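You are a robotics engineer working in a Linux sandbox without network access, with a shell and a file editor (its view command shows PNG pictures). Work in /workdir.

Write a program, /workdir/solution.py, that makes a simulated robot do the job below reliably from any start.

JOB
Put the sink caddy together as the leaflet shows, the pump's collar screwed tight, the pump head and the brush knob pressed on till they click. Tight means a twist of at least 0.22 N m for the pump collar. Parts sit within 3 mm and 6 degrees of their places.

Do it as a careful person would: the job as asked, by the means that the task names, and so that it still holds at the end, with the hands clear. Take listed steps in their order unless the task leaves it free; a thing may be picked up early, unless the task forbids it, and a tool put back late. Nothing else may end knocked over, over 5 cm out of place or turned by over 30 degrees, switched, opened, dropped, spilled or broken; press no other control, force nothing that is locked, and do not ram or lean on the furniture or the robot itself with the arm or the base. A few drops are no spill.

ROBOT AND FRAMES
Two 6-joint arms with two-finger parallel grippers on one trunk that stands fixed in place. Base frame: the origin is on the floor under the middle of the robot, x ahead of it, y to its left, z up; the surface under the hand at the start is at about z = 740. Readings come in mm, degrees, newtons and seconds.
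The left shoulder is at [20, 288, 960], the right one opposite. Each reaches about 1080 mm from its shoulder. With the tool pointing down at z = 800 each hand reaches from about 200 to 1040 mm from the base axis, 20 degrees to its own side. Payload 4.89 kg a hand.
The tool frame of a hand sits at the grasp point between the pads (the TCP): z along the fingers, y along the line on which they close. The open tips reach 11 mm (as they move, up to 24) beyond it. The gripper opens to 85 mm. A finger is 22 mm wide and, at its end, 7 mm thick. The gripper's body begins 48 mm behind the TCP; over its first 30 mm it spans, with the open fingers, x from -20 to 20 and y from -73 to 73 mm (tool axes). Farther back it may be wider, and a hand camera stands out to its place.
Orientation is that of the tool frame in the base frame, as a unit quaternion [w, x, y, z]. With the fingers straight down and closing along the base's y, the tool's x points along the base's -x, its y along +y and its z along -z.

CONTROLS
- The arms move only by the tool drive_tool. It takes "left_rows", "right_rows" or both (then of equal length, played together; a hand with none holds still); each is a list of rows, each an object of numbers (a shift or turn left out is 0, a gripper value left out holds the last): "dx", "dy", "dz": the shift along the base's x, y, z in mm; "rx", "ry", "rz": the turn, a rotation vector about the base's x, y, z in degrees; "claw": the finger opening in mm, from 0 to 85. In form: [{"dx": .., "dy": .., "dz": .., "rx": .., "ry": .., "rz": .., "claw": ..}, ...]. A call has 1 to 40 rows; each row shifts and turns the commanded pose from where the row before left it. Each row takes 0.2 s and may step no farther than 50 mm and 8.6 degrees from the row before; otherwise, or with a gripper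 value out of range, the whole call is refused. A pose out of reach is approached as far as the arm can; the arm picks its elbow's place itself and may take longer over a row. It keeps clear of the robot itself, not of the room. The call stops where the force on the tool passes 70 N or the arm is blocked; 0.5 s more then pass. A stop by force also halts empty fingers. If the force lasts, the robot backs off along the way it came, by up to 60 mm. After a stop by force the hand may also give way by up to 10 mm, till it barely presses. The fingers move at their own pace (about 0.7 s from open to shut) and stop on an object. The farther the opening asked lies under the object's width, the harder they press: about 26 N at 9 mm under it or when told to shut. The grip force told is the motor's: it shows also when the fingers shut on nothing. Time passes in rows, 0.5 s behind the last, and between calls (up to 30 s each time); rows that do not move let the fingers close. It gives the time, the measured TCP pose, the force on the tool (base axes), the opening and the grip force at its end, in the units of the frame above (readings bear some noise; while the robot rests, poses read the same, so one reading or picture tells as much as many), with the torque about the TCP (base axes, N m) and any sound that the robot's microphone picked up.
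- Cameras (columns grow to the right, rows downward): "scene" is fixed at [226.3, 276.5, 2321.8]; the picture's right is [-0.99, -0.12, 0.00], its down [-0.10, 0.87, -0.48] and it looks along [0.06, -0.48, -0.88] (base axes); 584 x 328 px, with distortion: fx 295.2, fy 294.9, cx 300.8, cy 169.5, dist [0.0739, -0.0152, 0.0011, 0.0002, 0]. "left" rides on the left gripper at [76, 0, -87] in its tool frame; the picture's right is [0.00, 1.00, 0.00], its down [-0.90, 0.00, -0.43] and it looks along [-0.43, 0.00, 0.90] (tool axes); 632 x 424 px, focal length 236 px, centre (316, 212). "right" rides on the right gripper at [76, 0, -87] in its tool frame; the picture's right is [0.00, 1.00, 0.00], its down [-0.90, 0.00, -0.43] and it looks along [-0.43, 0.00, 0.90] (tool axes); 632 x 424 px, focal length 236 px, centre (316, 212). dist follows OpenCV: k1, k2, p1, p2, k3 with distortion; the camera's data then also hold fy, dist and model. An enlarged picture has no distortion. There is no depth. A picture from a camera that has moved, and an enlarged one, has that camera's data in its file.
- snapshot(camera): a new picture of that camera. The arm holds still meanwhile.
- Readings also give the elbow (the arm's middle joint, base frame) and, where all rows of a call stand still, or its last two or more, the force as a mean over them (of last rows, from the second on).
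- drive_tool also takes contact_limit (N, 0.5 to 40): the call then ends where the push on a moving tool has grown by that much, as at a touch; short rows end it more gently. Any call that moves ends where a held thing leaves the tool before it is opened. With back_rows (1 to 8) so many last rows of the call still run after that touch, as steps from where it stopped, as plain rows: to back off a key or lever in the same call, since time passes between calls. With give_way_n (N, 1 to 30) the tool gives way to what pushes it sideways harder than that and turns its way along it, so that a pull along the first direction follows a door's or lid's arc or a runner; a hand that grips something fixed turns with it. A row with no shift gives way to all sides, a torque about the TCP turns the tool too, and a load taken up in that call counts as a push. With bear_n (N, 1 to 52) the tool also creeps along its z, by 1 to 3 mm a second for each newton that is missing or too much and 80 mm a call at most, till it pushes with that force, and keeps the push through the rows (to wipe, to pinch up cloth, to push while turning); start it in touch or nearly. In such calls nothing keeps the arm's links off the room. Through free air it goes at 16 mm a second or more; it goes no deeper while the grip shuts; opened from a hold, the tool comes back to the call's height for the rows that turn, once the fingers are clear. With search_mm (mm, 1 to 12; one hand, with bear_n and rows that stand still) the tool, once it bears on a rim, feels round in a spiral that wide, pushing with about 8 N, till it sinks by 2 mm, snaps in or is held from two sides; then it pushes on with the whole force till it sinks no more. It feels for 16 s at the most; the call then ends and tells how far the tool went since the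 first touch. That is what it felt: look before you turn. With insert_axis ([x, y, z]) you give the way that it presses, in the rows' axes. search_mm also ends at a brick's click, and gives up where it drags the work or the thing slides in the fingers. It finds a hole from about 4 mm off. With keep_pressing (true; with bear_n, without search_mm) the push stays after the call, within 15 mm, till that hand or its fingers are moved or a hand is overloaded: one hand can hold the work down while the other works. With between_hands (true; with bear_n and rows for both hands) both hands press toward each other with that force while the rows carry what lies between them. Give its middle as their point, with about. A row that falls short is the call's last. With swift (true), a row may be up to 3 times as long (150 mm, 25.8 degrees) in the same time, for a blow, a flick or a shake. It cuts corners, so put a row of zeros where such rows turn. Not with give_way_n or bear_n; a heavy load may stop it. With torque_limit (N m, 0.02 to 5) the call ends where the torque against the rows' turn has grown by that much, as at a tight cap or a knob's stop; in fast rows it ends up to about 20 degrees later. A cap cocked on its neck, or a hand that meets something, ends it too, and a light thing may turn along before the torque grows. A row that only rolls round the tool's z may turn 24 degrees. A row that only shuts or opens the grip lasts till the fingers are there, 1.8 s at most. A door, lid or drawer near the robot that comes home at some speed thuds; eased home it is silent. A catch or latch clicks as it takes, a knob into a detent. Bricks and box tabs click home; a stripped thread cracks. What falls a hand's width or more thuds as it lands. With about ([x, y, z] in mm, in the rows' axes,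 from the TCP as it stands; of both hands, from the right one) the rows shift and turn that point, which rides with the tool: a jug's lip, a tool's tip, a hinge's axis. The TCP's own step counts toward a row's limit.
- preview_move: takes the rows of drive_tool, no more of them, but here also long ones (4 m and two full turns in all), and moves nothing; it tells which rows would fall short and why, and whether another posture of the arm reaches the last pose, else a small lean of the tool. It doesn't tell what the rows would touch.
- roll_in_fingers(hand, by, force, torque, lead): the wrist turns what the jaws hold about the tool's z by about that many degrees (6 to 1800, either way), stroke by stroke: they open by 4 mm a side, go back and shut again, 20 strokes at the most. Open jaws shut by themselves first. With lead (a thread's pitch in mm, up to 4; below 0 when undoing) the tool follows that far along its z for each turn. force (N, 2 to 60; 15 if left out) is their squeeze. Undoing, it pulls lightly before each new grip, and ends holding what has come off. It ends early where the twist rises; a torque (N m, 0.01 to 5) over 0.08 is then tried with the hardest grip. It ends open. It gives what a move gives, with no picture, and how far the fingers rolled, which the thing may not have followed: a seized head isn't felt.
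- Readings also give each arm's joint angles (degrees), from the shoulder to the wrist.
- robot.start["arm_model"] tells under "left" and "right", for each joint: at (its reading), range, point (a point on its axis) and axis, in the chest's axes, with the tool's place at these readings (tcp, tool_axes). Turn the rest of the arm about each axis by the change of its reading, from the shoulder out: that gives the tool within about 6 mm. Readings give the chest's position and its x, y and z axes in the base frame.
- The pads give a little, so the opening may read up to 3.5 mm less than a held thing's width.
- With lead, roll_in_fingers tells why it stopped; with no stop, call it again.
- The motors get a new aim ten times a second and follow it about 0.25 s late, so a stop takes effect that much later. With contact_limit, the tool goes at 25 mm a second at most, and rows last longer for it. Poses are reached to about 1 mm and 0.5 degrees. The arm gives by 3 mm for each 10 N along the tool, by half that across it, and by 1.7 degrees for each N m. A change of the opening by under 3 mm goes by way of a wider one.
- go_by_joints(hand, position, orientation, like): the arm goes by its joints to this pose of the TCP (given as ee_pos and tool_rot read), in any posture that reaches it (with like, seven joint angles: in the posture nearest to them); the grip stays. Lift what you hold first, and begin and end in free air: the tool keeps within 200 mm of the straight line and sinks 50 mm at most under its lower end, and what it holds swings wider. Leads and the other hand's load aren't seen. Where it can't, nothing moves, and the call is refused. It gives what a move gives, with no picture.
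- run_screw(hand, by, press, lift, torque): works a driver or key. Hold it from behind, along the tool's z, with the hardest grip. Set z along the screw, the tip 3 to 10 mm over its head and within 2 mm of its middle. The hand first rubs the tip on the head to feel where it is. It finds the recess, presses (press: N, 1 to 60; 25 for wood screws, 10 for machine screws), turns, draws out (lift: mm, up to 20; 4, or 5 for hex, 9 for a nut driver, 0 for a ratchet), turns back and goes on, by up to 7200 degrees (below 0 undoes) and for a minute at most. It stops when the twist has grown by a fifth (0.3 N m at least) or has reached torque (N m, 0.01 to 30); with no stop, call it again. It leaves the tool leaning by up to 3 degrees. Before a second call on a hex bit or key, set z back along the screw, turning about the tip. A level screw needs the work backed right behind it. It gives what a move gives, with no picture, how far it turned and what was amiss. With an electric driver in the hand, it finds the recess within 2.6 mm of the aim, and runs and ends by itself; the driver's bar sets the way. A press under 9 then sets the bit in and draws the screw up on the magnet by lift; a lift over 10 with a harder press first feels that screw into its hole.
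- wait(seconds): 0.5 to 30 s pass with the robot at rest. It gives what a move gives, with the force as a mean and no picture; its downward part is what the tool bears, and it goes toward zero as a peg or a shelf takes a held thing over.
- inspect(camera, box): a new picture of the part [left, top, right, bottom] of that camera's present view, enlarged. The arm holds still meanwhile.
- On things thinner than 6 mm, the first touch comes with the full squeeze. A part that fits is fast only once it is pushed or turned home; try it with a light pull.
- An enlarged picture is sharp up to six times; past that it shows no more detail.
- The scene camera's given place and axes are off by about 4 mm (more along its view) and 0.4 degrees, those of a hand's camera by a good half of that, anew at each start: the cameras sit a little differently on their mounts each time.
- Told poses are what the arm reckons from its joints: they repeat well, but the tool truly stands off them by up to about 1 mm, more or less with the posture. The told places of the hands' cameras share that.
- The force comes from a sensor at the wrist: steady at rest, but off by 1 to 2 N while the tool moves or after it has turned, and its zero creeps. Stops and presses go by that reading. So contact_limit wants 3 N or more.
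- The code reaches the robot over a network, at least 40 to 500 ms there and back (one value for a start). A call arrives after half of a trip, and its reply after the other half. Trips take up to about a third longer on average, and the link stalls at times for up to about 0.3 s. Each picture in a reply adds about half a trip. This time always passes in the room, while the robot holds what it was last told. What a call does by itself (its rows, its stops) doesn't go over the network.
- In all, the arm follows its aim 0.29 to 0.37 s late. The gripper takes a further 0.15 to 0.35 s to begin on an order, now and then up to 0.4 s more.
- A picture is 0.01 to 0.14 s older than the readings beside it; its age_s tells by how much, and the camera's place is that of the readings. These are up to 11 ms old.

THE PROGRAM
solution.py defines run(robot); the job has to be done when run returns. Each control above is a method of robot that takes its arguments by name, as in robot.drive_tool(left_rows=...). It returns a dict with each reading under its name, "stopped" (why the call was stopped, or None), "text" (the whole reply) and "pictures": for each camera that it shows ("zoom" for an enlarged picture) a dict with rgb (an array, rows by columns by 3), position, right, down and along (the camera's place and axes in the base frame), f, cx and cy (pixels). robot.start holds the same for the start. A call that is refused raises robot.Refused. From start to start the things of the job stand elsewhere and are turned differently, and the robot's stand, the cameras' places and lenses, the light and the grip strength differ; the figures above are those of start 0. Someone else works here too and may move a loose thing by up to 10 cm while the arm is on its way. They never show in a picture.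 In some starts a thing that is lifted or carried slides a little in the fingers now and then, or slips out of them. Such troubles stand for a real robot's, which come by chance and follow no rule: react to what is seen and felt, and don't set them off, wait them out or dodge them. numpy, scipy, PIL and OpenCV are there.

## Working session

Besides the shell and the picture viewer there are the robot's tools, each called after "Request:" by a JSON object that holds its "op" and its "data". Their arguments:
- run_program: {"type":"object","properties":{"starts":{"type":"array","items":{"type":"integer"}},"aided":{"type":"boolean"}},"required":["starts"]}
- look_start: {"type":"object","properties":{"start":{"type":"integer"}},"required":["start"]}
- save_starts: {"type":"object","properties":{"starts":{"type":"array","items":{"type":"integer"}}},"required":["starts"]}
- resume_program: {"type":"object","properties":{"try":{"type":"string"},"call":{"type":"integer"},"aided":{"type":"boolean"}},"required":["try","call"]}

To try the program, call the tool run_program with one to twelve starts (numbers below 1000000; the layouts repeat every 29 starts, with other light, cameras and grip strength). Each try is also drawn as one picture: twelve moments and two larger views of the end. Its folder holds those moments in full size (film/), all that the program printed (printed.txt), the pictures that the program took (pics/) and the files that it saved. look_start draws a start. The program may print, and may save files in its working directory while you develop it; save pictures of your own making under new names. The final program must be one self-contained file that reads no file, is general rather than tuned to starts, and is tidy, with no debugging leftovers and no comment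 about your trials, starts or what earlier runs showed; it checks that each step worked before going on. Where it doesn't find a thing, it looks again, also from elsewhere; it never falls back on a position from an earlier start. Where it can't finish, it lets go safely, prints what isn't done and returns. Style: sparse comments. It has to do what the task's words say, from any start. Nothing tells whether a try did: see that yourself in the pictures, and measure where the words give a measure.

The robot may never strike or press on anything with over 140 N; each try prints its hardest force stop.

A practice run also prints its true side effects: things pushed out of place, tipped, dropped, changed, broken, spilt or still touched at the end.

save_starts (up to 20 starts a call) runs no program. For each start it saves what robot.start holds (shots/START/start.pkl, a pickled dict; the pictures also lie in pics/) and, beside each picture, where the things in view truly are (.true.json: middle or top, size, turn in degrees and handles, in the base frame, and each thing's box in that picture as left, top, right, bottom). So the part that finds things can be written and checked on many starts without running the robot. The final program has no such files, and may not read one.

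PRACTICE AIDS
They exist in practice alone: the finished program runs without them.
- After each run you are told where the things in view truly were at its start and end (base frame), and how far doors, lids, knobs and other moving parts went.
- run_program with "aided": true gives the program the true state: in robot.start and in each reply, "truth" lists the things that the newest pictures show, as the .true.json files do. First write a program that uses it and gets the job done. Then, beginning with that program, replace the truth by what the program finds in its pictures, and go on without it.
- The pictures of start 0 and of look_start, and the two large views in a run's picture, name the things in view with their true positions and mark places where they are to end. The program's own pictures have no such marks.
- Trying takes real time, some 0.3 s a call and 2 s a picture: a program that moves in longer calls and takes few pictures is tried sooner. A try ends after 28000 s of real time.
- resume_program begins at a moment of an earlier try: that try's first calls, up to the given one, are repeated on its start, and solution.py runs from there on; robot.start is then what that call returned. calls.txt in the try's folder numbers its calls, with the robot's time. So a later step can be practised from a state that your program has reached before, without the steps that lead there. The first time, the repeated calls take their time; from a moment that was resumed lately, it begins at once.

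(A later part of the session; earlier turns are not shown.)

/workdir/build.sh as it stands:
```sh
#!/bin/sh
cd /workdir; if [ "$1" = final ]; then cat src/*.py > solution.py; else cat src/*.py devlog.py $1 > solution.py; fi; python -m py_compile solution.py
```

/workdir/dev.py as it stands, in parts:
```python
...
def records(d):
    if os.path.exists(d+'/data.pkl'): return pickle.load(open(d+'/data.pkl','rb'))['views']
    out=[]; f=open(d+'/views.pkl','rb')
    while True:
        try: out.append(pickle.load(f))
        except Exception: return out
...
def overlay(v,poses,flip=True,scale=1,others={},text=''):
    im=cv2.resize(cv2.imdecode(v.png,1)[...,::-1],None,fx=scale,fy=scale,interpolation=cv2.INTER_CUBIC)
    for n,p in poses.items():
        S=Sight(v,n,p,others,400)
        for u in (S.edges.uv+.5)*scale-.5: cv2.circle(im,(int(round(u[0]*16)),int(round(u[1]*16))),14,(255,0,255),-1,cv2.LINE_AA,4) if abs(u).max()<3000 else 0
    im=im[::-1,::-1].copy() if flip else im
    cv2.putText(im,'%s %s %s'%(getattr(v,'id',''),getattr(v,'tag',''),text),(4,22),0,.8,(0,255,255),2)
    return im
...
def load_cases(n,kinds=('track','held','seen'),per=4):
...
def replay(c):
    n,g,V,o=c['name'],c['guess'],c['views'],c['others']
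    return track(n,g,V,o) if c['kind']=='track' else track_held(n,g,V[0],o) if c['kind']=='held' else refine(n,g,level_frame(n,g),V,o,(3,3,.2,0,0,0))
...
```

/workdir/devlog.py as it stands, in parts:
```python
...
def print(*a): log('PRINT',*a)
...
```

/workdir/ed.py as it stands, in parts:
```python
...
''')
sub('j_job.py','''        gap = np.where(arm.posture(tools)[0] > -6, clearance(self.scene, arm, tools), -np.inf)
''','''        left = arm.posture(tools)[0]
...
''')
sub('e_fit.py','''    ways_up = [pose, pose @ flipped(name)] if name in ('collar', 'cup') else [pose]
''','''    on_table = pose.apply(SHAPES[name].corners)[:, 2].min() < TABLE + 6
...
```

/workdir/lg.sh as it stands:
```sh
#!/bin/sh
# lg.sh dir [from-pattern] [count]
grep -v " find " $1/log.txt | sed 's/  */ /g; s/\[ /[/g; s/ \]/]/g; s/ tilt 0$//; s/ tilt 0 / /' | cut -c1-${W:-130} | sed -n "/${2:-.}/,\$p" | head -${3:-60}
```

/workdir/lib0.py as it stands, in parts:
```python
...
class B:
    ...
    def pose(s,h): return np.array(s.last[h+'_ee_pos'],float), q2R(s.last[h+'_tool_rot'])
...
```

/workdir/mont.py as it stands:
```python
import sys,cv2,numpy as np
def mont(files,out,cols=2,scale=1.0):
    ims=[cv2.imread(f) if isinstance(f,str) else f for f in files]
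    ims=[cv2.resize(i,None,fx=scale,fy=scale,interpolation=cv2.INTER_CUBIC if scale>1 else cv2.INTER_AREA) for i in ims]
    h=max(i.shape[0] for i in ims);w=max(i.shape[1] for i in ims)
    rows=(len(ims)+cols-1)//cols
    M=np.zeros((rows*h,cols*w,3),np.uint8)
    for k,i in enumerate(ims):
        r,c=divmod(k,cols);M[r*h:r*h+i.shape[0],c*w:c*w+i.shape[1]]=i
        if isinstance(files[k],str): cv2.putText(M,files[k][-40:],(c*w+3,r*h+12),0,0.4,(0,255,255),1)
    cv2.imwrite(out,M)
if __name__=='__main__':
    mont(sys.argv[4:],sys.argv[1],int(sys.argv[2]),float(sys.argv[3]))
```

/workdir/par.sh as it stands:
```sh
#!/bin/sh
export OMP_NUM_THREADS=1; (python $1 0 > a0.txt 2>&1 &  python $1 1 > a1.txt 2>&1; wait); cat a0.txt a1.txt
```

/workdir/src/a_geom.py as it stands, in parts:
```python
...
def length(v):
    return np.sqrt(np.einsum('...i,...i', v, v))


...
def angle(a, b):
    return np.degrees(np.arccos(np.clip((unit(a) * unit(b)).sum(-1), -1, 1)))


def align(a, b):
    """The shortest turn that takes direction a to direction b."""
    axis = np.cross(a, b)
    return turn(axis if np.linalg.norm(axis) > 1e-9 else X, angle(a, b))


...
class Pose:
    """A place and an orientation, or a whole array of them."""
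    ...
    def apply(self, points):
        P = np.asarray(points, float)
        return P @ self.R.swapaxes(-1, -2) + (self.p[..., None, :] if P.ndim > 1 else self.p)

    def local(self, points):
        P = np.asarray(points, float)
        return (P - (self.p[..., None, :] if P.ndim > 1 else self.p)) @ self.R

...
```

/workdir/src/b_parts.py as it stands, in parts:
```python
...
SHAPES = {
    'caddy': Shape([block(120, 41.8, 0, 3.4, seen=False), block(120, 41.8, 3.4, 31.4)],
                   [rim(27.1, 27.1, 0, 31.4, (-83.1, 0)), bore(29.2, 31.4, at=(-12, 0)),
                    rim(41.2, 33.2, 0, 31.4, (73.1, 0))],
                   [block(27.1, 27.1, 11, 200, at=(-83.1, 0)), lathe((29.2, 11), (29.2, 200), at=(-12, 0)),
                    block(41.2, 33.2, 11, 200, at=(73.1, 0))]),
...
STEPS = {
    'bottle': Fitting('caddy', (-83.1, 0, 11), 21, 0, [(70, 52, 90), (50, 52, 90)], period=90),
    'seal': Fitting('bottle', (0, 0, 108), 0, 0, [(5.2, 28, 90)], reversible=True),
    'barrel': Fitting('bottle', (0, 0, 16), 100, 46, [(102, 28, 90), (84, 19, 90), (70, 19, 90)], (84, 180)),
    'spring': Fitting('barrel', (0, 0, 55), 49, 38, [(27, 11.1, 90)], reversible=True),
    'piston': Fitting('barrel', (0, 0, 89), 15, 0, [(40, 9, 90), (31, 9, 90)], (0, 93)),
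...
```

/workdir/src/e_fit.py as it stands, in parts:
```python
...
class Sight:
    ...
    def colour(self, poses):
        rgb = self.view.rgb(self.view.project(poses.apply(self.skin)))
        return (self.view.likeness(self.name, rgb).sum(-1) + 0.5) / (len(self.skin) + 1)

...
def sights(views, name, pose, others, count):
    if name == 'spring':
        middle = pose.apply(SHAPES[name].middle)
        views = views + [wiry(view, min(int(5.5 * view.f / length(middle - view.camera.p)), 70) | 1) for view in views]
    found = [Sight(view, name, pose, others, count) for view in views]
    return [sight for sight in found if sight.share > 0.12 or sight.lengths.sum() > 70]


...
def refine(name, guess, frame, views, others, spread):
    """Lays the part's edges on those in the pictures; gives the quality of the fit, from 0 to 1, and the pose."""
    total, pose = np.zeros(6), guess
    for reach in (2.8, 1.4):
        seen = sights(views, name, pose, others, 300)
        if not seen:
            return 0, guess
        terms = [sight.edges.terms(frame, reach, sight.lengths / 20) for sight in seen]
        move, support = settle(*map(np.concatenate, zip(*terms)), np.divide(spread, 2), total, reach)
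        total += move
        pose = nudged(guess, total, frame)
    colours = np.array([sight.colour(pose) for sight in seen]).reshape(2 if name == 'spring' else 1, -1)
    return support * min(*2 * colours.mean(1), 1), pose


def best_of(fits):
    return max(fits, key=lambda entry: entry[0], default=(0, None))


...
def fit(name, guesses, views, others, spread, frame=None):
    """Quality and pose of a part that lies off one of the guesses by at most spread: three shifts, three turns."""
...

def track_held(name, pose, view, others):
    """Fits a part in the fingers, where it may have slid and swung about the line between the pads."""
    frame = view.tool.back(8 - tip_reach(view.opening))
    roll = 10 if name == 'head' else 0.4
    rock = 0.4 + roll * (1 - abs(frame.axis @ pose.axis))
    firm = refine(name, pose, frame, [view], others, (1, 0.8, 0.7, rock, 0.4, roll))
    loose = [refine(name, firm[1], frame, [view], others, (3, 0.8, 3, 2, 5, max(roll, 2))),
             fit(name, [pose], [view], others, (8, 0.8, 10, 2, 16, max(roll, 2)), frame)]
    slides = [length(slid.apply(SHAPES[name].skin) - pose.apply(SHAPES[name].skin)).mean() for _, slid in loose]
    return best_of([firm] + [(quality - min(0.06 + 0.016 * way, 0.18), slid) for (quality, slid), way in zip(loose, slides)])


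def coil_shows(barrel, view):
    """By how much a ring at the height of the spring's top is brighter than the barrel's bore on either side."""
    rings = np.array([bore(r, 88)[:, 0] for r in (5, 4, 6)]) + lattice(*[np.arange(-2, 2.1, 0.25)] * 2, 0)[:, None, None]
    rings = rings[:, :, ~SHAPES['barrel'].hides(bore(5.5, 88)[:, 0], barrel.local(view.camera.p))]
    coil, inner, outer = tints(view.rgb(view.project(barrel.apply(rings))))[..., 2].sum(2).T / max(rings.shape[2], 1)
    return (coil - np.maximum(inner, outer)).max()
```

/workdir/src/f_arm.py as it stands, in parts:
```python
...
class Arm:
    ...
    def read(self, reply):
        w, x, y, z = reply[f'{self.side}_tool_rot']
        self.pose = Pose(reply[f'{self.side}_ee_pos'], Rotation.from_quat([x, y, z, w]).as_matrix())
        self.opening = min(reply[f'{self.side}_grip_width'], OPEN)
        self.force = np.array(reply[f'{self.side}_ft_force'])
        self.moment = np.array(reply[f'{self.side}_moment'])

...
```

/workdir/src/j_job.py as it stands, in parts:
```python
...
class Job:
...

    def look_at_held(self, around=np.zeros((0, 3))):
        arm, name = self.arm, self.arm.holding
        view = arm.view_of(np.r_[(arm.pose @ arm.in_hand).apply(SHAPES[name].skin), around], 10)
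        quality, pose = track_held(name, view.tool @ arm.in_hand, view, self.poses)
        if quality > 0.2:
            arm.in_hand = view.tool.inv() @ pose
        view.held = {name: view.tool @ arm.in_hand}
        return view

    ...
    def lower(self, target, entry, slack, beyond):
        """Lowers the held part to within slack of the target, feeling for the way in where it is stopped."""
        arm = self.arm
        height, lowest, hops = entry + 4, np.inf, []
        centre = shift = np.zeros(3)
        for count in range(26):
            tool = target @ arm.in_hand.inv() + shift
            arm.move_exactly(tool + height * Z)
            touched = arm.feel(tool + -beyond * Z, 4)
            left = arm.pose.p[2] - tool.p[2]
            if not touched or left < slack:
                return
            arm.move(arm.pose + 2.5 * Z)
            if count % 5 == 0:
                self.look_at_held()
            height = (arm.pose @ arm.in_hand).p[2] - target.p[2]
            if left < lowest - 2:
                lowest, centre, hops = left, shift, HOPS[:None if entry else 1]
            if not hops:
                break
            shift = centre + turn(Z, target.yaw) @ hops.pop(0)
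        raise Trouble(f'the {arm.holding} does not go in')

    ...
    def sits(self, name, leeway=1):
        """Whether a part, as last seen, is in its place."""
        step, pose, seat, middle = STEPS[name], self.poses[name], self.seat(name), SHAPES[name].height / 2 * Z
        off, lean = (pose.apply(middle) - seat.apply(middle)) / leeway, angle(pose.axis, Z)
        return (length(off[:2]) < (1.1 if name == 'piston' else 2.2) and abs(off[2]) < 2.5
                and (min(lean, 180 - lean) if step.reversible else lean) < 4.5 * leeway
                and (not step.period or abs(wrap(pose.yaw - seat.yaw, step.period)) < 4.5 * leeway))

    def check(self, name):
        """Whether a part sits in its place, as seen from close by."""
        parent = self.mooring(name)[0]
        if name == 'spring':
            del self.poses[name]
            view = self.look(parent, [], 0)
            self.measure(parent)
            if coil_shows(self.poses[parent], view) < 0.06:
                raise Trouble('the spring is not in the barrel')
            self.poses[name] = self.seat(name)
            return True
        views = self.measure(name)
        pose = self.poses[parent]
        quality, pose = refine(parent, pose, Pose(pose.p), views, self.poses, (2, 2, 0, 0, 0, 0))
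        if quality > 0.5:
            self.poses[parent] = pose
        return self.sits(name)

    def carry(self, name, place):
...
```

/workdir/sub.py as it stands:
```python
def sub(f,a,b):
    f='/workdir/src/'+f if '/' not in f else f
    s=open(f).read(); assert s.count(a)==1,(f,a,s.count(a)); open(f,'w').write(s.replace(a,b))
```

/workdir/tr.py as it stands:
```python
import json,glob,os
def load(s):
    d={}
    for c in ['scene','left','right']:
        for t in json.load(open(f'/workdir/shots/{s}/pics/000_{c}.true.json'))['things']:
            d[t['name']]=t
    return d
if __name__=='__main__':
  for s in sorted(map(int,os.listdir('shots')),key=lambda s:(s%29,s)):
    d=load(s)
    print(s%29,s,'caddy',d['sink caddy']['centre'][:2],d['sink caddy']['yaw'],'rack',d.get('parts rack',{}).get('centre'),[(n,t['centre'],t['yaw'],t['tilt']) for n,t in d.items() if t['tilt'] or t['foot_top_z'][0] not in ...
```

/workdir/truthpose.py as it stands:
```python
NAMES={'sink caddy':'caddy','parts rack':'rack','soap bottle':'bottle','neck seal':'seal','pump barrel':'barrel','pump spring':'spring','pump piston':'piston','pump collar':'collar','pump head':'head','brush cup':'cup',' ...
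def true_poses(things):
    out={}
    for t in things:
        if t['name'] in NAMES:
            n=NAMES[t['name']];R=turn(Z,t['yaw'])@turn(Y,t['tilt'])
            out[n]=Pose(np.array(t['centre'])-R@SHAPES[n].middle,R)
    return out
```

View /workdir/o.png

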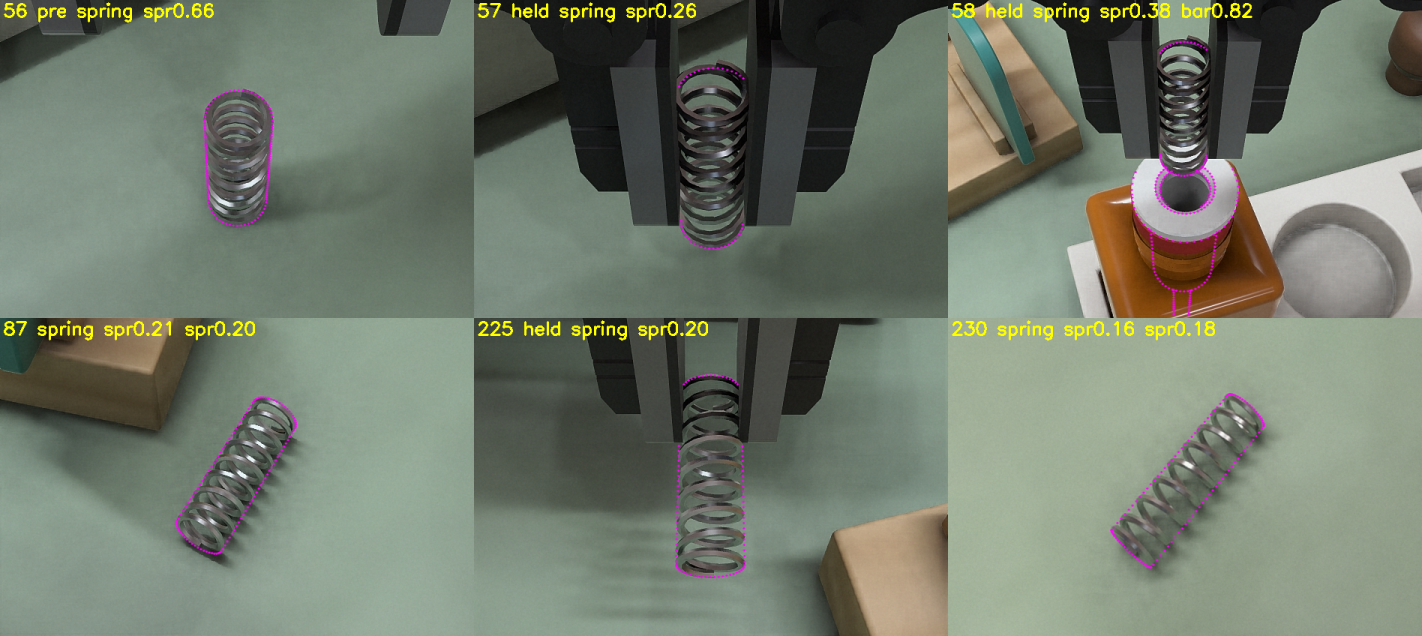

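```bash
cd /workdir && cat cases.py | head -30; OMP_NUM_THREADS=1 python cases.py 027 028 032 2>&1 | tail -3; cat > t29.py <<'E'
from dev import *
for c in load_cases('spring',per=20):
    if len(sys.argv)>1 and c['kind'] not in sys.argv[1]: continue
    q,p=replay(c); T=np.array(c['truth']['centre'])
    def parts(p):
        S=sights(c['views'],'spring',p,c['others'],300)
        return np.array([s.colour(p) for s in S]).reshape(2,-1).mean(1) if S else None
    print(c['d'][-3:],c['kind'],c['ids'][0],'t%d'%c['truth']['tilt'],'q%.2f'%q,parts(p),'e%.1f'%length(p.apply(SHAPES['spring'].middle)-T),'g%.1f'%length(c['guess'].apply(SHAPES['spring'].middle)-T),end=' | ' )
E
OMP_NUM_THREADS=1 python t29.py track,held
```

```text
# collects recorded fits with truth into cases/<name>.pkl
from dev import *
from collections import defaultdict
os.makedirs('cases',exist_ok=True); C=defaultdict(list)
for d in sorted(sum((glob.glob('runs/%s*'%a) for a in sys.argv[1:]),[])):
    R=records(d); tint={}
    for side in('left','right'):
        t=[View(dict(rgb=cv2.imdecode(r['png'],1),f=1,cx=1,cy=1),Pose(),CAMERA,85).table_tint for r in [r for r in R if r['side']==side and r['tag']=='survey'][1:6]]
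        tint[side]=np.median([x for x in t if x is not None],0)
    for kind,n,ids,q,p in fits_of(d):
        r=R[ids[-1]]
        if r['tag']=='survey' or n not in r['fresh'] or (kind=='held')!=(n in r['held']) or (kind!='held' and n not in r['poses']): continue
        C[n].append(dict(d=d[5:8]+'_'+d.split('start')[1],kind=kind,ids=ids,q=q,p=p,tint=tint[r['side']],recs=[{k:v for k,v in R[i].items() if k!='truth'} for i in ids],truth=r['truth'][n]))
for n,c in C.items(): pickle.dump(c,open('cases/%s.pkl'%n,'wb')); print(n,len(c),end='; ')
caddy 109; bottle 228; seal 147; barrel 286; spring 98; piston 172; collar 104; head 211; cup 89; brush 96; knob 81; grid 95; fin 83; 116 track 53 t0 q0.59 [0.74 0.98] e1.0 g1.2 | 116 held 56 t0 q0.39 [0.39 0.99] e0.7 g0.6 | 116 held 57 t1 q0.51 [0.6  0.99] e0.9 g0.8 | 117 track 48 t0 q0.73 [0.53 0.99] e0.4 g1.3 | 117 held 51 t0 q0.43 [0.44 0.98] e0.5 g0.4 | 117 held 52 t1 q0.45 [0.47 0.99] e0.8 g0.8 | 118 track 53 t0 q0.69 [0.69 0.98] e1.1 g1.7 | 118 held 56 t0 q0.36 [0.49 0.98] e0.5 g0.7 | 118 held 57 t1 q0.36 [0.4  0.99] e4.0 g4.0 | 121 track 48 t0 q0.73 [0.64 0.96] e1.3 g1.4 | 121 held 51 t0 q0.34 [0.39 0.99] e1.4 g1.6 | 121 held 52 t1 q0.54 [0.76 0.99] e1.2 g1.2 | 130 track 48 t0 q0.64 [0.64 0.96] e0.9 g1.1 | 130 held 51 t0 q0.37 [0.39 0.97] e1.1 g1.1 | 130 held 52 t0 q0.52 [0.54 0.97] e0.9 g0.9 | 151 track 49 t0 q0.00 [0.01 0.01] e271.5 g276.7 | 151 track 50 t0 q0.00 [0.01 0.02] e269.9 g276.7 | 151 track 73 t0 q0.75 [0.56 0.98] e0.9 g1.5 | 151 held 76 t0 q0.64 [0.45 0.99] e1.0 g0.9 | 151 held 77 t0 q0.60 [0.55 0.99] e0.8 g0.8 | 154 track 56 t90 q0.34 [0.4  0.98] e0.5 g1.9 | 154 held 59 t91 q0.51 [0.49 0.99] e1.0 g0.7 | 154 held 60 t180 q0.49 [0.71 0.99] e0.2 g0.2 | 156 track 93 t0 q0.10 [0.92 0.08] e189.4 g183.6 | 156 track 118 t0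 q0.71 [0.7  0.99] e0.7 g1.6 | 156 held 121 t0 q0.19 [0.27 0.99] e0.8 g0.8 | 156 held 122 t1 q0.47 [0.5  0.99] e1.1 g1.2 | 157 track 50 t0 q0.67 [0.83 0.97] e0.9 g0.7 | 157 held 53 t0 q0.52 [0.5  0.99] e1.5 g1.1 | 157 held 54 t0 q0.58 [0.52 0.99] e0.7 g0.7 | 160 track 51 t0 q0.63 [0.69 0.97] e0.9 g1.6 | 160 held 54 t0 q0.47 [0.38 0.96] e0.2 g0.5 | 160 held 55 t0 q0.44 [0.8  0.97] e0.8 g0.8 | 161 track 53 t0 q0.66 [0.77 0.94] e0.3 g0.5 | 161 held 56 t0 q0.56 [0.44 0.97] e0.7 g0.4 | 161 held 57 t0 q0.39 [0.59 0.98] e1.3 g1.3 | 162 track 48 t0 q0.71 [0.68 0.98] e0.6 g1.0 | 162 held 51 t0 q0.62 [0.55 0.96] e0.9 g0.9 | 162 held 52 t0 q0.44 [0.75 0.96] e0.7 g0.7 | 166 track 55 t0 q0.73 [0.73 0.99] e1.0 g1.9 | 166 held 58 t0 q0.36 [0.33 0.99] e0.6 g1.0 | 166 held 59 t1 q0.43 [0.78 0.99] e1.0 g1.0 | 168 track 57 t0 q0.72 [0.76 0.96] e1.0 g0.9 | 168 held 60 t0 q0.47 [0.42 0.97] e1.8 g1.7 | 168 held 61 t1 q0.48 [0.74 0.98] e1.2 g1.2 | 174 track 54 t0 q0.68 [0.72 0.97] e0.3 g0.3 | 174 held 57 t0 q0.43 [0.46 0.98] e3.6 g0.7 | 174 held 58 t3 q0.51 [0.63 0.99] e2.8 g2.8 | 176 track 54 t0 q0.66 [0.75 0.98] e0.5 g1.1 | 176 held 57 t0 q0.26 [0.49 0.98] e8.4 g0.3 | 176 held 58 t1 q0.38 [0.61 0.99] e8.2 g8.3 | 176 track 86 t90 q0.21 [0.23 0.98] e0.6 g0.5 | 176 track 87 t90 q0.20 [0.17 0.97] e0.3 g0.5 | 176 track 110 t90 q0.32 [0.29 0.98] e0.8 g0.6 | 176 track 117 t90 q0.21 [0.24 0.98] e1.2 g0.8 | 176 track 118 t90 q0.26 [0.29 0.97] e0.9 g0.8 | 176 track 143 t90 q0.20 [0.21 0.96] e1.2 g0.3 | 176 track 144 t90 q0.22 [0.19 0.99] e0.8 g0.3 | 176 track 172 t90 q0.23 [0.31 0.91] e1.2 g10.9 | 176 track 173 t90 q0.15 [0.24 0.87] e5.3 g10.9 | 176 track 222 t90 q0.35 [0.31 0.99] e0.6 g0.4 | 176 held 225 t90 q0.20 [0.2  0.95] e0.5 g0.3 | 176 held 226 t90 q0.20 [0.27 0.94] e0.7 g0.6 | 176 track 229 t90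 q0.16 [0.18 0.96] e0.4 g1.6 | 176 track 230 t90 q0.18 [0.18 0.93] e0.4 g1.6 | 177 track 88 t0 q0.63 [0.72 0.97] e1.1 g1.8 | 177 held 91 t0 q0.30 [0.4  0.98] e1.4 g1.3 | 177 held 92 t1 q0.44 [0.55 0.99] e1.4 g1.6 | 185 track 54 t0 q0.73 [0.65 0.98] e1.1 g1.1 | 185 held 57 t0 q0.21 [0.31 0.96] e0.9 g1.3 | 185 held 58 t1 q0.49 [0.48 0.99] e1.3 g1.5 | 196 track 49 t0 q0.72 [0.63 0.98] e1.1 g1.4 | 196 held 52 t0 q0.38 [0.34 0.99] e1.0 g1.0 | 196 held 53 t1 q0.49 [0.53 0.99] e0.7 g0.7 | 202 track 50 t0 q0.65 [0.67 0.97] e1.5 g1.5 | 202 held 53 t0 q0.46 [0.46 0.99] e0.7 g0.9 | 202 held 54 t1 q0.50 [0.7  0.99] e0.3 g0.3 | 
```

```bash
cd /workdir && python - <<'E'
from sub import sub
sub('e_fit.py','''    colours = np.array([sight.colour(pose) for sight in seen]).reshape(2 if name == 'spring' else 1, -1)
    return support * min(*2 * colours.mean(1), 1), pose
''','''    enough = [0.14, 0.5] if name == 'spring' else [0.5]
    colours = np.reshape([sight.colour(pose) for sight in seen], (len(enough), -1))
    return support * min(*colours.mean(1) / enough, 1), pose
''')
E
cat > t30.py <<'E'
from dev import *
for d in sorted(glob.glob('runs/02[78]_*')+glob.glob('runs/03[2-9]_*')):
    if not os.path.exists(d+'/views.pkl'): continue
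    R=records(d); last=None
    for i,r in enumerate(R):
        if not r['held']: last=None; continue
        (n,p),=r['held'].items(); tool=Pose(*r['tool'])
        if n not in r['fresh']: continue
        now=tool.local(np.array(r['truth'][n]['centre'],float))
        ref=last if last is not None else tool.local(Pose(*p).apply(SHAPES[n].middle))
        if length(now-ref)>2.2: print(d[-3:],i,n,'first' if last is None else 'later','tool',(now-ref).round(1),'base',(tool.R@(now-ref)).round(1),'tilt',r['truth'][n]['tilt'])
        last=now
E
OMP_NUM_THREADS=1 python t30.py | grep -v "^158"
```

```text
116 83 head later tool [0.1 3.5 1.1] base [ 3.5 -0.1 -1.2] tilt 4
121 29 bottle later tool [ 0.5  0.1 10.2] base [ -0.4   0.4 -10.2] tilt 1
121 100 knob later tool [-4.6  0.2  1.1] base [ 2.5 -3.8 -1.2] tilt 1
121 108 grid first tool [-0.6 -1.2  7.8] base [-0.9 -1.  -7.8] tilt 0
130 74 collar first tool [ 1.4 -0.5 -2.3] base [-0.1 -0.5  2.7] tilt 90
130 76 collar later tool [ 1.7 -0.8 -3.1] base [ 0.1 -0.8  3.5] tilt 94
151 26 bottle later tool [2.8 0.6 3.9] base [-0.7  0.1 -4.8] tilt 2
154 31 bottle first tool [ 1.2 -0.3 16.2] base [ -1.2   0.1 -16.2] tilt 0
156 41 seal later tool [-0.8 -0.2 -5.9] base [ 0.7 -0.4  5.9] tilt 1
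156 49 seal later tool [ 0.6 -0.8 -3.2] base [-0.1 -1.   3.2] tilt 1
157 91 cup later tool [ 2.3 -0.4  3.1] base [-1.2  0.7 -3.6] tilt 1
166 118 grid first tool [0.6 0.5 2.2] base [ 0.8  0.  -2.2] tilt 0
178 46 barrel first tool [0.5 0.3 2.5] base [ 1.2 -0.2 -2.2] tilt 83
196 118 grid later tool [-0.2  0.   5. ] base [ 0.1 -0.1 -5. ] tilt 0
196 124 fin first tool [1.2 0.  4.4] base [-0.   0.  -4.6] tilt 0
```

```bash
cd /workdir && cat t21.py; python - <<'E'
s=open('src/e_fit.py').read()
a,b=s.index("    loose = [refine(name, firm[1]"),s.index("\n\ndef coil_shows")
s=s[:a]+'''    plumb = Pose(frame.p, align(frame.axis, -Z) @ frame.R)
    loose = [refine(name, firm[1], frame, [view], others, (3, 0.8, 3, 2, 5, max(roll, 2))),
             fit(name, [pose + -d * Z for d in range(-4, 20, 4)], [view], others, (0.8, 0.8, 3, 0.6, 0.6, roll), plumb),
             fit(name, [pose], [view], others, (8, 0.8, 10, 2, 16, max(roll, 2)), frame)]

    def doubt(slid):
        way = (slid.apply(SHAPES[name].skin) - pose.apply(SHAPES[name].skin)) * [1, 1, 0.2]
        return min(0.05 + 0.025 * length(way).mean(), 0.2)

    return best_of([firm] + [(quality - doubt(slid), slid) for quality, slid in loose])
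'''+s[b:]
s=s.replace("where it may have slid and swung about the line between the pads","where it may have slid, most likely down, and swung between the pads")
open('src/e_fit.py','w').write(s)
E
cat > t31.py <<'E'
from dev import *
for n in list(STEPS)[int(sys.argv[1])::2]:
    E=[];o=''
    for c in load_cases(n,('held',),per=8):
        if c['d']=='028_158' and n=='barrel': continue
        q,p=replay(c); T=np.array(c['truth']['centre']); m=SHAPES[n].middle
        if q<=0.2: p=c['guess']
        e,g,old=[length(x.apply(m)-T) for x in (p,c['guess'],c['p'])]; dt=abs(angle(p.axis,Z)-c['truth']['tilt']); dt=min(dt,abs(180-angle(p.axis,Z)-c['truth']['tilt'])); E.append((e,q))
        if max(e,old)>2 or dt>4: o+=' [%s v%d q%.2f e%.1f old%.1f g%.1f dt%.0f]'%(c['d'][-3:],c['ids'][0],q,e,old,g,dt)
    print(n,len(E),np.mean(E,0),o,flush=True)
E
./par.sh t31.py
```

```text
# replay: quality and error per part and kind; 'null' = quality at a place shifted by 14 mm
exec(open('dev.py').read())
if os.environ.get('X'): exec(open(os.environ['X']).read())
for n in (sys.argv[2:] or ['caddy',*STEPS][int(sys.argv[1])::2]):
    C=load_cases(n,per=3); out='%-7s'%n
    for kind in ('track','held','seen'):
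        Q,E,N,bad=[],[],[],[]
        for c in C:
            if c['kind']!=kind or not sights(c['views'],n,c['guess'],c['others'],80): continue
            q,p=replay(c); e=p.apply(SHAPES[n].middle)-c['truth']['centre']
            if not c['real']: bad.append('F%.2f'%q); continue
            Q.append(q); E.append(e)
            if length(e)>3.2: bad.append('%s:%d'%(c['d'][4:],c['ids'][-1]))
            if kind=='track':
                g=p+np.array([10,10,0]); N.append(refine(n,g,level_frame(n,g),c['views'],c['others'],(2,2,1,0,0,0))[0])
        if Q: E=np.array(E); out+='| %s q%.2f/%.2f%s xy%.1f z%+.1f %s'%(kind[0],np.min(Q),np.median(Q),' null%.2f'%np.max(N) if N else '',np.median(length(E[:,:2])),np.median(E[:,2]),' '.join(bad[:5]))
    print(out,flush=True)
bottle 52 [0.79 0.72] 
barrel 63 [0.98 0.69]  [178 v46 q0.48 e14.1 old1.0 g2.6 dt16]
piston 40 [0.95 0.84]  [185 v93 q0.67 e3.6 old3.6 g1.2 dt5] [185 v94 q0.69 e4.6 old4.6 g3.5 dt8]
head 46 [0.87 0.75]  [168 v86 q0.79 e2.1 old2.1 g0.7 dt1]
brush 32 [0.85 0.72]  [166 v102 q0.71 e1.7 old2.1 g2.0 dt0] [166 v103 q0.70 e1.9 old2.5 g2.5 dt1]
grid 30 [0.95 0.63]  [121 v108 q0.62 e1.3 old8.2 g7.9 dt0] [166 v118 q0.50 e2.1 old2.1 g2.3 dt0] [166 v119 q0.59 e2.7 old2.7 g3.0 dt0]
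seal 58 [0.92 0.73]  [156 v40 q0.81 e0.7 old2.1 g0.1 dt2] [185 v41 q0.75 e2.0 old2.0 g2.1 dt1]
spring 42 [1.15 0.5 ]  [118 v56 q0.38 e0.5 old4.3 g0.7 dt1] [118 v57 q0.44 e4.0 old4.0 g4.0 dt1] [174 v57 q0.53 e0.8 old3.6 g0.7 dt1] [174 v58 q0.51 e2.8 old2.8 g2.8 dt3] [176 v57 q0.40 e0.5 old8.4 g0.3 dt1] [176 v58 q0.38 e8.2 old8.2 g8.3 dt1]
collar 40 [1.32 0.64]  [130 v67 q0.59 e1.6 old2.2 g1.2 dt0] [130 v74 q0.56 e11.9 old2.1 g2.7 dt1] [130 v75 q0.57 e2.6 old2.6 g2.7 dt1] [130 v76 q0.57 e11.6 old11.2 g6.0 dt3]
cup 28 [0.82 0.65] 
knob 28 [0.84 0.78] 
fin 36 [1.62 0.78]  [162 v148 q0.73 e0.8 old5.4 g0.7 dt0] [162 v149 q0.78 e5.4 old5.4 g5.4 dt2] [162 v150 q0.80 e6.0 old6.0 g6.0 dt2] [162 v151 q0.83 e5.8 old5.8 g5.8 dt2] [162 v152 q0.83 e3.7 old3.7 g5.7 dt2] [162 v153 q0.68 e3.4 old3.8 g3.5 dt7] [196 v124 q0.77 e4.6 old4.6 g4.6 dt0] [196 v125 q0.64 e3.9 old3.9 g3.8 dt1]
```

```bash
cd /workdir && cat > t32.py <<'E'
exec(open('dev.py').read())
ims=[]
_b=best_of
for a in sys.argv[1:]:
    n,s,i=a.split(':'); c=[c for c in load_cases(n,('held',),per=30) if c['d'].endswith(s) and c['ids'][0]==int(i)][0]
    def best_of(f):
        global L; L=list(f); return _b(L)
    q,p=replay(c); T=np.array(c['truth']['centre']); m=SHAPES[n].middle
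    print(a,[('%.2f'%q,'e%.1f'%length(p.apply(m)-T)) for q,p in L])
    ims+=[overlay(c['views'][0],{n:L[0][1]},text='firm'),overlay(c['views'][0],{n:p},text='best')]
mont(ims,'o.png',4,.6)
E
OMP_NUM_THREADS=1 python t32.py barrel:178:46 collar:130:74 piston:185:93 fin:196:124
```

```text
barrel:178:46 [('0.44', 'e2.3'), ('0.47', 'e1.0'), ('0.45', 'e1.8'), ('0.48', 'e14.1')]
collar:130:74 [('0.50', 'e2.8'), ('0.55', 'e2.5'), ('0.50', 'e2.7'), ('0.56', 'e11.9')]
piston:185:93 [('0.58', 'e1.0'), ('0.63', 'e1.0'), ('0.58', 'e1.7'), ('0.67', 'e3.6')]
fin:196:124 [('0.77', 'e4.6'), ('0.72', 'e4.3'), ('0.67', 'e0.6'), ('0.59', 'e7.0')]
```

View /workdir/o.png

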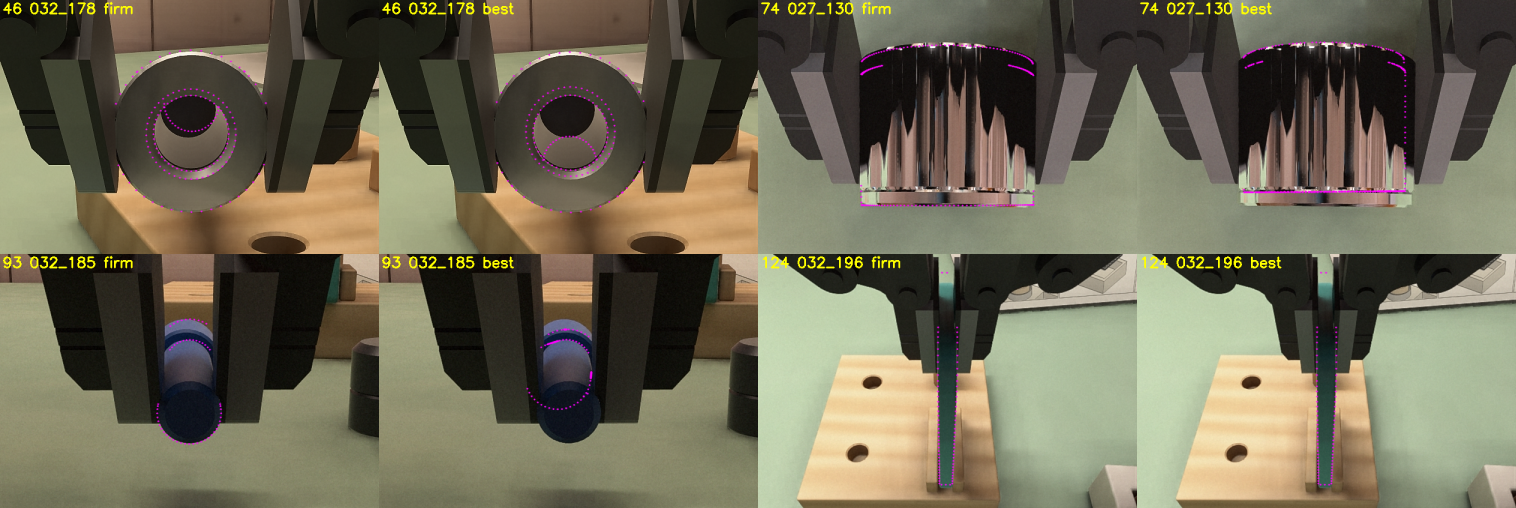

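```bash
cd /workdir && python - <<'E'
from sub import sub
sub('e_fit.py','''        way = (slid.apply(SHAPES[name].skin) - pose.apply(SHAPES[name].skin)) * [1, 1, 0.2]
        return min(0.05 + 0.025 * length(way).mean(), 0.2)
''','''        way = slid.apply(SHAPES[name].skin) - pose.apply(SHAPES[name].skin)
        return 0.04 + min(length(way - 0.9 * way.mean(0) * Z).mean(), 7) * (0.022 if bumped else 0.055)
''')
sub('e_fit.py','def track_held(name, pose, view, others):','def track_held(name, pose, view, others, bumped=False):')
sub('e_fit.py',"where it may have slid, most likely down, and swung between the pads","where it may have slid down or, above all after a bump, swung")
sub('j_job.py','def look_at_held(self, around=np.zeros((0, 3))):','def look_at_held(self, around=np.zeros((0, 3)), bumped=False):')
sub('j_job.py','view.tool @ arm.in_hand, view, self.poses)','view.tool @ arm.in_hand, view, self.poses, bumped)')
sub('j_job.py','''                self.look_at_held()
            height''','''                self.look_at_held(bumped=True)
            height''')
E
./par.sh t31.py | cut -c1-260; ./lg.sh runs/032_start177 "== seal" 12;  ./lg.sh runs/032_start187 "== seal" 12;  ./lg.sh runs/032_start202 "== brush" 24
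```

```text
bottle 52 [0.78 0.72] 
barrel 63 [0.77 0.69] 
piston 40 [0.85 0.84]  [185 v93 q0.64 e1.0 old3.6 g1.2 dt0] [185 v94 q0.65 e4.6 old4.6 g3.5 dt8]
head 46 [0.83 0.75]  [168 v86 q0.76 e1.4 old2.1 g0.7 dt0]
brush 32 [0.83 0.71]  [166 v102 q0.71 e1.7 old2.1 g2.0 dt0] [166 v103 q0.69 e1.9 old2.5 g2.5 dt1]
grid 30 [0.93 0.62]  [121 v108 q0.63 e1.3 old8.2 g7.9 dt0] [166 v118 q0.50 e2.1 old2.1 g2.3 dt0] [166 v119 q0.59 e2.7 old2.7 g3.0 dt0]
seal 58 [0.87 0.72]  [156 v40 q0.81 e0.7 old2.1 g0.1 dt2] [185 v41 q0.75 e2.0 old2.0 g2.1 dt1]
spring 42 [1.15 0.5 ]  [118 v56 q0.38 e0.5 old4.3 g0.7 dt1] [118 v57 q0.44 e4.0 old4.0 g4.0 dt1] [174 v57 q0.53 e0.8 old3.6 g0.7 dt1] [174 v58 q0.51 e2.8 old2.8 g2.8 dt3] [176 v57 q0.39 e0.5 old8.4 g0.3 dt1] [176 v58 q0.38 e8.2 old8.2 g8.3 dt1]
collar 40 [1.08 0.64]  [130 v67 q0.59 e1.6 old2.2 g1.2 dt0] [130 v74 q0.55 e2.5 old2.1 g2.7 dt0] [130 v75 q0.54 e2.6 old2.6 g2.7 dt1] [130 v76 q0.50 e11.6 old11.2 g6.0 dt3]
cup 28 [0.82 0.65] 
knob 28 [0.85 0.77] 
fin 36 [1.66 0.78]  [162 v148 q0.73 e0.8 old5.4 g0.7 dt0] [162 v149 q0.78 e5.4 old5.4 g5.4 dt2] [162 v150 q0.80 e6.0 old6.0 g6.0 dt2] [162 v151 q0.83 e5.8 old5.8 g5.8 dt2] [162 v152 q0.83 e5.7 old3.7 g5.7 dt2] [162 v153 q0.68 e3.4 old3.8 g3.5 dt7] [196 v124 q0
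71/156 == seal
78/183 track bottle v35,36 q0.64 [734.3 -52.7 10.6] t0 y4 err [-0.7 0.3 -0.4] dyaw -0
82/191 track seal v37,38 q0.77 [631.2 -40.2 -0.2] t0 y0 err [-0.8 -0.2 -0.2]
82/191 pick seal left w28 open50 cost 1.8
85/197 seen seal v39 q0.83 [0.3 -0. -0.]
88/206 PRINT seal: the fingers missed the seal
129/280 survey 24 [0.95, 0.97]
129/280 track seal v56,44,61,54 q0.02 [733.2 -53.2 112.9] t0 y-86 err [87.2 70.8 112.9]
129/280 == seal
133/296 track bottle v64,65 q0.77 [734.5 -52.4 10.9] t0 y4 err [-0.5 0.6 -0.1] dyaw -0
137/303 track seal v66,67 q0.87 [645.7 -123.8 0.1] t0 y0 err [-0.3 0.2 0.1]
137/303 pick seal right w28 open50 cost 1.6
73/135 == seal
80/161 track bottle v35,36 q0.74 [799.2 -55.7 10.9] t0 y-0 err [0.2 0.3 -0.1] dyaw -0
84/168 track seal v37,38 q0.83 [758.5 52.8 0.8] t0 y0 err [0.5 -0.2 0.8]
84/168 pick seal right w28 open50 cost 1.2
87/174 seen seal v39 q0.88 [0.2 0.2 -0.]
91/183 PRINT seal: the fingers missed the seal
132/245 survey 24 [0.92, 0.91]
132/245 track seal v45,56,47 q0.01 [794. -56.1 114.1] t0 y-90 err [40. -165.1 114.1]
132/245 == seal
138/268 track bottle v64,65 q0.71 [799.1 -55.9 11.3] t0 y0 err [0.1 0.1 0.3] dyaw 0
142/274 track seal v66,67 q0.85 [754.1 109. 0.9] t0 y0 err [0.1 -0. 0.9]
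142/274 pick seal right w28 open50 cost 1.1
324/736 == brush
328/748 track brush v92,93 q0.56 [761.4 -64.7 -0.] t0 y0 err [-0.6 -1.7 0.2]
328/748 pick brush right w45 open67 cost 0.1
331/754 seen brush v94 q0.62 [-0. 0.3 -0.]
336/765 held brush v95 q0.67 d [-0.3 -0. 1.] r [0.2 0.5 -0.] err [0.1 -0.6 -0.6]
338/769 held brush v96 q0.74 d [-0. -0. 0.] r [0. 0. -0.] err [-0.2 -0.2 -0.7]
338/769 seen cup v96 q0.67 [0. 0. -0.]
340/776 feel 4 False left [0. 0. -0.4] F [-0.3 -0.4 -0.4] foot 19.5
348/789 track brush v97,98 q0.72 [719.8 78.5 14.3] t0 y15 err [-0.2 -0.5 -0.5]
348/789 check brush BAD [2. -1.8 0.4]
348/789 == brush
355/816 track brush v99,100 q0.61 [719.5 79.7 14.2] t0 y15 err [-0.5 0.7 -0.6]
355/816 check brush BAD [2.1 -1.6 0.3]
362/843 track cup v101,102 q0.73 [717.6 80.2 10.5] t0 y15 err [-0.4 -0.8 -0.4]
366/849 track brush v103,104 q0.67 [719.5 78.5 14.5] t0 y15 err [-0.5 -0.5 -0.3]
366/849 pick brush right w12 open34 cost 0.7
369/856 seen brush v105 q0.67 [0.3 -0. -0.]
374/867 held brush v106 q0.72 d [-0.6 0. -0.1] r [-0. -0. -0.] err [-0.2 -0.2 -0.3]
376/868 held brush v107 q0.73 d [-0.1 0. 0.] r [-0. -0. -0.] err [-0.2 -0.2 -0.7]
376/868 seen cup v107 q0.71 [-0.1 0. -0.]
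378/876 feel 4 True left [0.1 -0. 1.5] F [-0.9 0.2 0.5] foot 14.5
386/889 track brush v108,109 q0.69 [717.6 80.1 14.1] t0 y15 err [-0.4 -0.9 -0.7]
386/889 check brush OK [0. -0.1 -0.4]
386/889 == knob
```

```bash
cd /workdir && ./lg.sh runs/032_start174 "== head" 16; ./lg.sh runs/032_start174 "check fin" 20;
```

```text
271/615 == head
277/638 track piston v78,79 q0.88 [699.4 -148.5 116.5] t0 y-30 err [0.4 -0.5 0.5]
281/644 track head v80,81 q0.64 [783.8 -245.4 0.6] t0 y176 err [0.7 0.1 0.6] dyaw 0
281/644 pick head right w26 open48 cost 0.5
284/651 seen head v82 q0.69 [0.3 0.2 -0.]
289/661 held head v83 q0.72 d [-0.1 -0. 0.] r [0. -0. 0.3] err [0.5 0.1 0.5] dyaw -0
291/667 held head v84 q0.78 d [-0.1 -0. 0.1] r [0. -0. 0.] err [0.9 -0.4 0.1] dyaw 0
291/667 seen piston v84 q0.55 [8.4 -1.9 59.5]
293/671 feel 4 True left [0.2 -0.2 6.6] F [0. -0.1 -0.1] foot 162.0
294/676 ! snap stopped in row 20 (right hand): the force on the tool changed by as much as was asked; the
294/676 feel 13 True left [0.1 0.4 13.] F [0.2 0.3 1.5] foot 155.4
296/680 feel 14 True left [0.5 0.4 13.9] F [0. 0.2 2.5] foot 155.3
305/693 track head v85,86 q0.74 [697.6 -148.1 156.2] t3 y-104 err [1. 0.3 0.5] tilt 3 dyaw -0
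305/693 check head OK [-0.9 -0.5 1.5]
305/693 == cup
309/704 track caddy v87,88 q0.88 [679. -228.5 0.2] t0 y-104 err [1. 0.5 -0.1]
443/988 check fin OK [0.3 0.1 -0.1]
443/988 == head
447/995 track head v126,127 q0.80 [697.5 -147.9 156.] t3 y-104 err [0.8 0.4 0.2] tilt 3 dyaw -0
447/995 check head BAD [-1.6 0.1 1.3]
451/1002 track collar v128,129 q0.59 [699.1 -147.9 105.3] t0 y0 err [0.1 0.1 0.8]
455/1008 track head v130,131 q0.75 [697.2 -147.6 156.2] t3 y-104 err [0.5 0.7 0.4] tilt 3 dyaw -0
455/1008 pick head right tilt 3 w26 open48 cost 0.2
458/1012 seen head v132 q0.76 [0.1 -0.1 -0.]
463/1024 feel 6 False left [0. 0. 0.3] F [-0.6 0.4 -0.1] foot 156.4
464/1027 feel 14 True left [0.8 0.3 14.4] F [0. -0.4 2.1] foot 155.7
473/1040 track head v133,134 q0.69 [697.2 -148. 155.1] t0 y-104 err [1.1 0.3 1.1] tilt 4 dyaw -0
473/1040 check head OK [-1.9 -0.1 -0.2]
473/1040 == knob
477/1048 track knob v135,136 q0.61 [680.1 -216.9 61.9] t0 y45 err [0.1 0.1 0.9]
477/1048 check knob OK [-1.4 -0.1 0.2]
478/1055 PRINT done
478/1055 END real 1362 cpu 78 MB 258 views 137
```

```bash
cd /workdir && for d in runs/028* runs/032*; do awk '/pick seal/{p=$4" "$6} /held seal/{h=$0} /seen bottle/{s=$0} /feel 4/{f=$0} /check seal/{sub(/.*left/,"",f); sub(/F.*foot/,"",f); sub(/.*q0/,"",s); c=$0; sub(/.*seal/,"",c); print substr(FILENAME,15,3),p,"seen",s,"left",f,c}' $d/log.txt; done | sed 's/  */ /g; s/\[ /[/g'
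```

```text
151 left 15 seen .73 [0.1 0.1 0. ] left [0.1 -0.7 2. ] 119.5 OK [0.4 -0.6 0.7]
154 right 0 seen .73 [0.2 -0.3 0. ] left [0.5 0.2 3.1] 121.0 OK [0.8 0.2 0.5]
156 left 0 seen .75 [0.3 0.2 -0. ] left [0.5 -0.2 2.6] 120.7 OK [0.3 -0.2 0.6]
157 left 0 seen .62 [0.1 0.3 0. ] left [-0. 0.2 2.5] 119.8 OK [0. 0.3 0.6]
158 right 0 seen .77 [0.2 0.2 0. ] left [0. -0.5 2.1] 120.4 OK [0.2 -0.1 -0.3]
160 left 30 seen .70 [-0.1 0.3 -0. ] left [0.6 -0.1 1.8] 119.2 OK [0.8 -0.3 0.3]
161 left 30 seen .74 [-0.1 -0.2 0. ] left [-0. -0.1 2.1] 119.6 OK [-0.6 0.4 0.9]
162 left 15 seen .77 [-0. 0. 0.] left [0.1 -0.1 2.1] 119.5 OK [-0.2 -0. 0.7]
166 left 15 seen .65 [0.3 -0.1 0. ] left [0.4 0.3 1.9] 119.1 OK [-0. 0.4 0.4]
168 right 0 seen .70 [0. 0.1 -0. ] left [0.3 -0.1 2.9] 120.3 OK [0.4 0.4 0.7]
174 left 45 seen .69 [0. 0.1 0. ] left [0.6 -0.1 2.3] 119.0 OK [0.4 -0.1 0.6]
175 left 0 seen .71 [-0.1 -0.3 -0. ] left [-0.4 -0.4 1. ] 118.8 OK [-1.3 0.2 0.2]
176 left 0 seen .72 [0.2 -0.1 0. ] left [-0.1 -0.1 1.4] 119.2 OK [-0.7 -0.1 0.2]
177 right 0 seen .69 [0.2 -0. 0. ] left [-0. 0.7 1.6] 119.0 OK [-0.6 0.4 0.1]
178 right 0 seen .58 [0. -0.1 -0. ] left [0.2 0.4 1.5] 120.5 OK [-0.7 0.2 0.1]
185 left 0 seen .66 [-0.4 -0.1 0. ] left [0.8 0.3 1.3] 118.1 OK [-0.2 0.7 0.2]
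187 right 0 seen .78 [0. 0.2 0. ] left [-0.3 0. 2.4] 120.1 OK [-0.4 -0.1 -0.1]
190 left 30 seen .75 [0. 0.8 -0. ] left [-0.1 -0.2 1.3] 119.7 OK [-1.3 0.5 0.1]
196 right 15 seen .75 [0.2 -0.4 0. ] left [0.5 0.1 1.4] 118.6 OK [-0.1 -0.1 -0.1]
202 left 0 seen .76 [0.2 -0.4 0. ] left [0.3 -0.4 2.7] 119.7 OK [0.2 0.1 0.8]
```

```bash
cd /workdir && python - <<'E'
from sub import sub
sub('j_job.py',"length(off[:2]) < (1.1 if name == 'piston' else 2.2) and abs(off[2]) < 2.5","length(off[:2]) < {'piston': 1.1, 'brush': 1.7}.get(name, 2.2) and abs(off[2]) < 2.2")
sub('j_job.py','''        return self.sits(name)
''','''        return self.sits(name, 1.25 if self.tries[name] > 3 else 1)
''')
E
./build.sh
```

```text
(no output)
```

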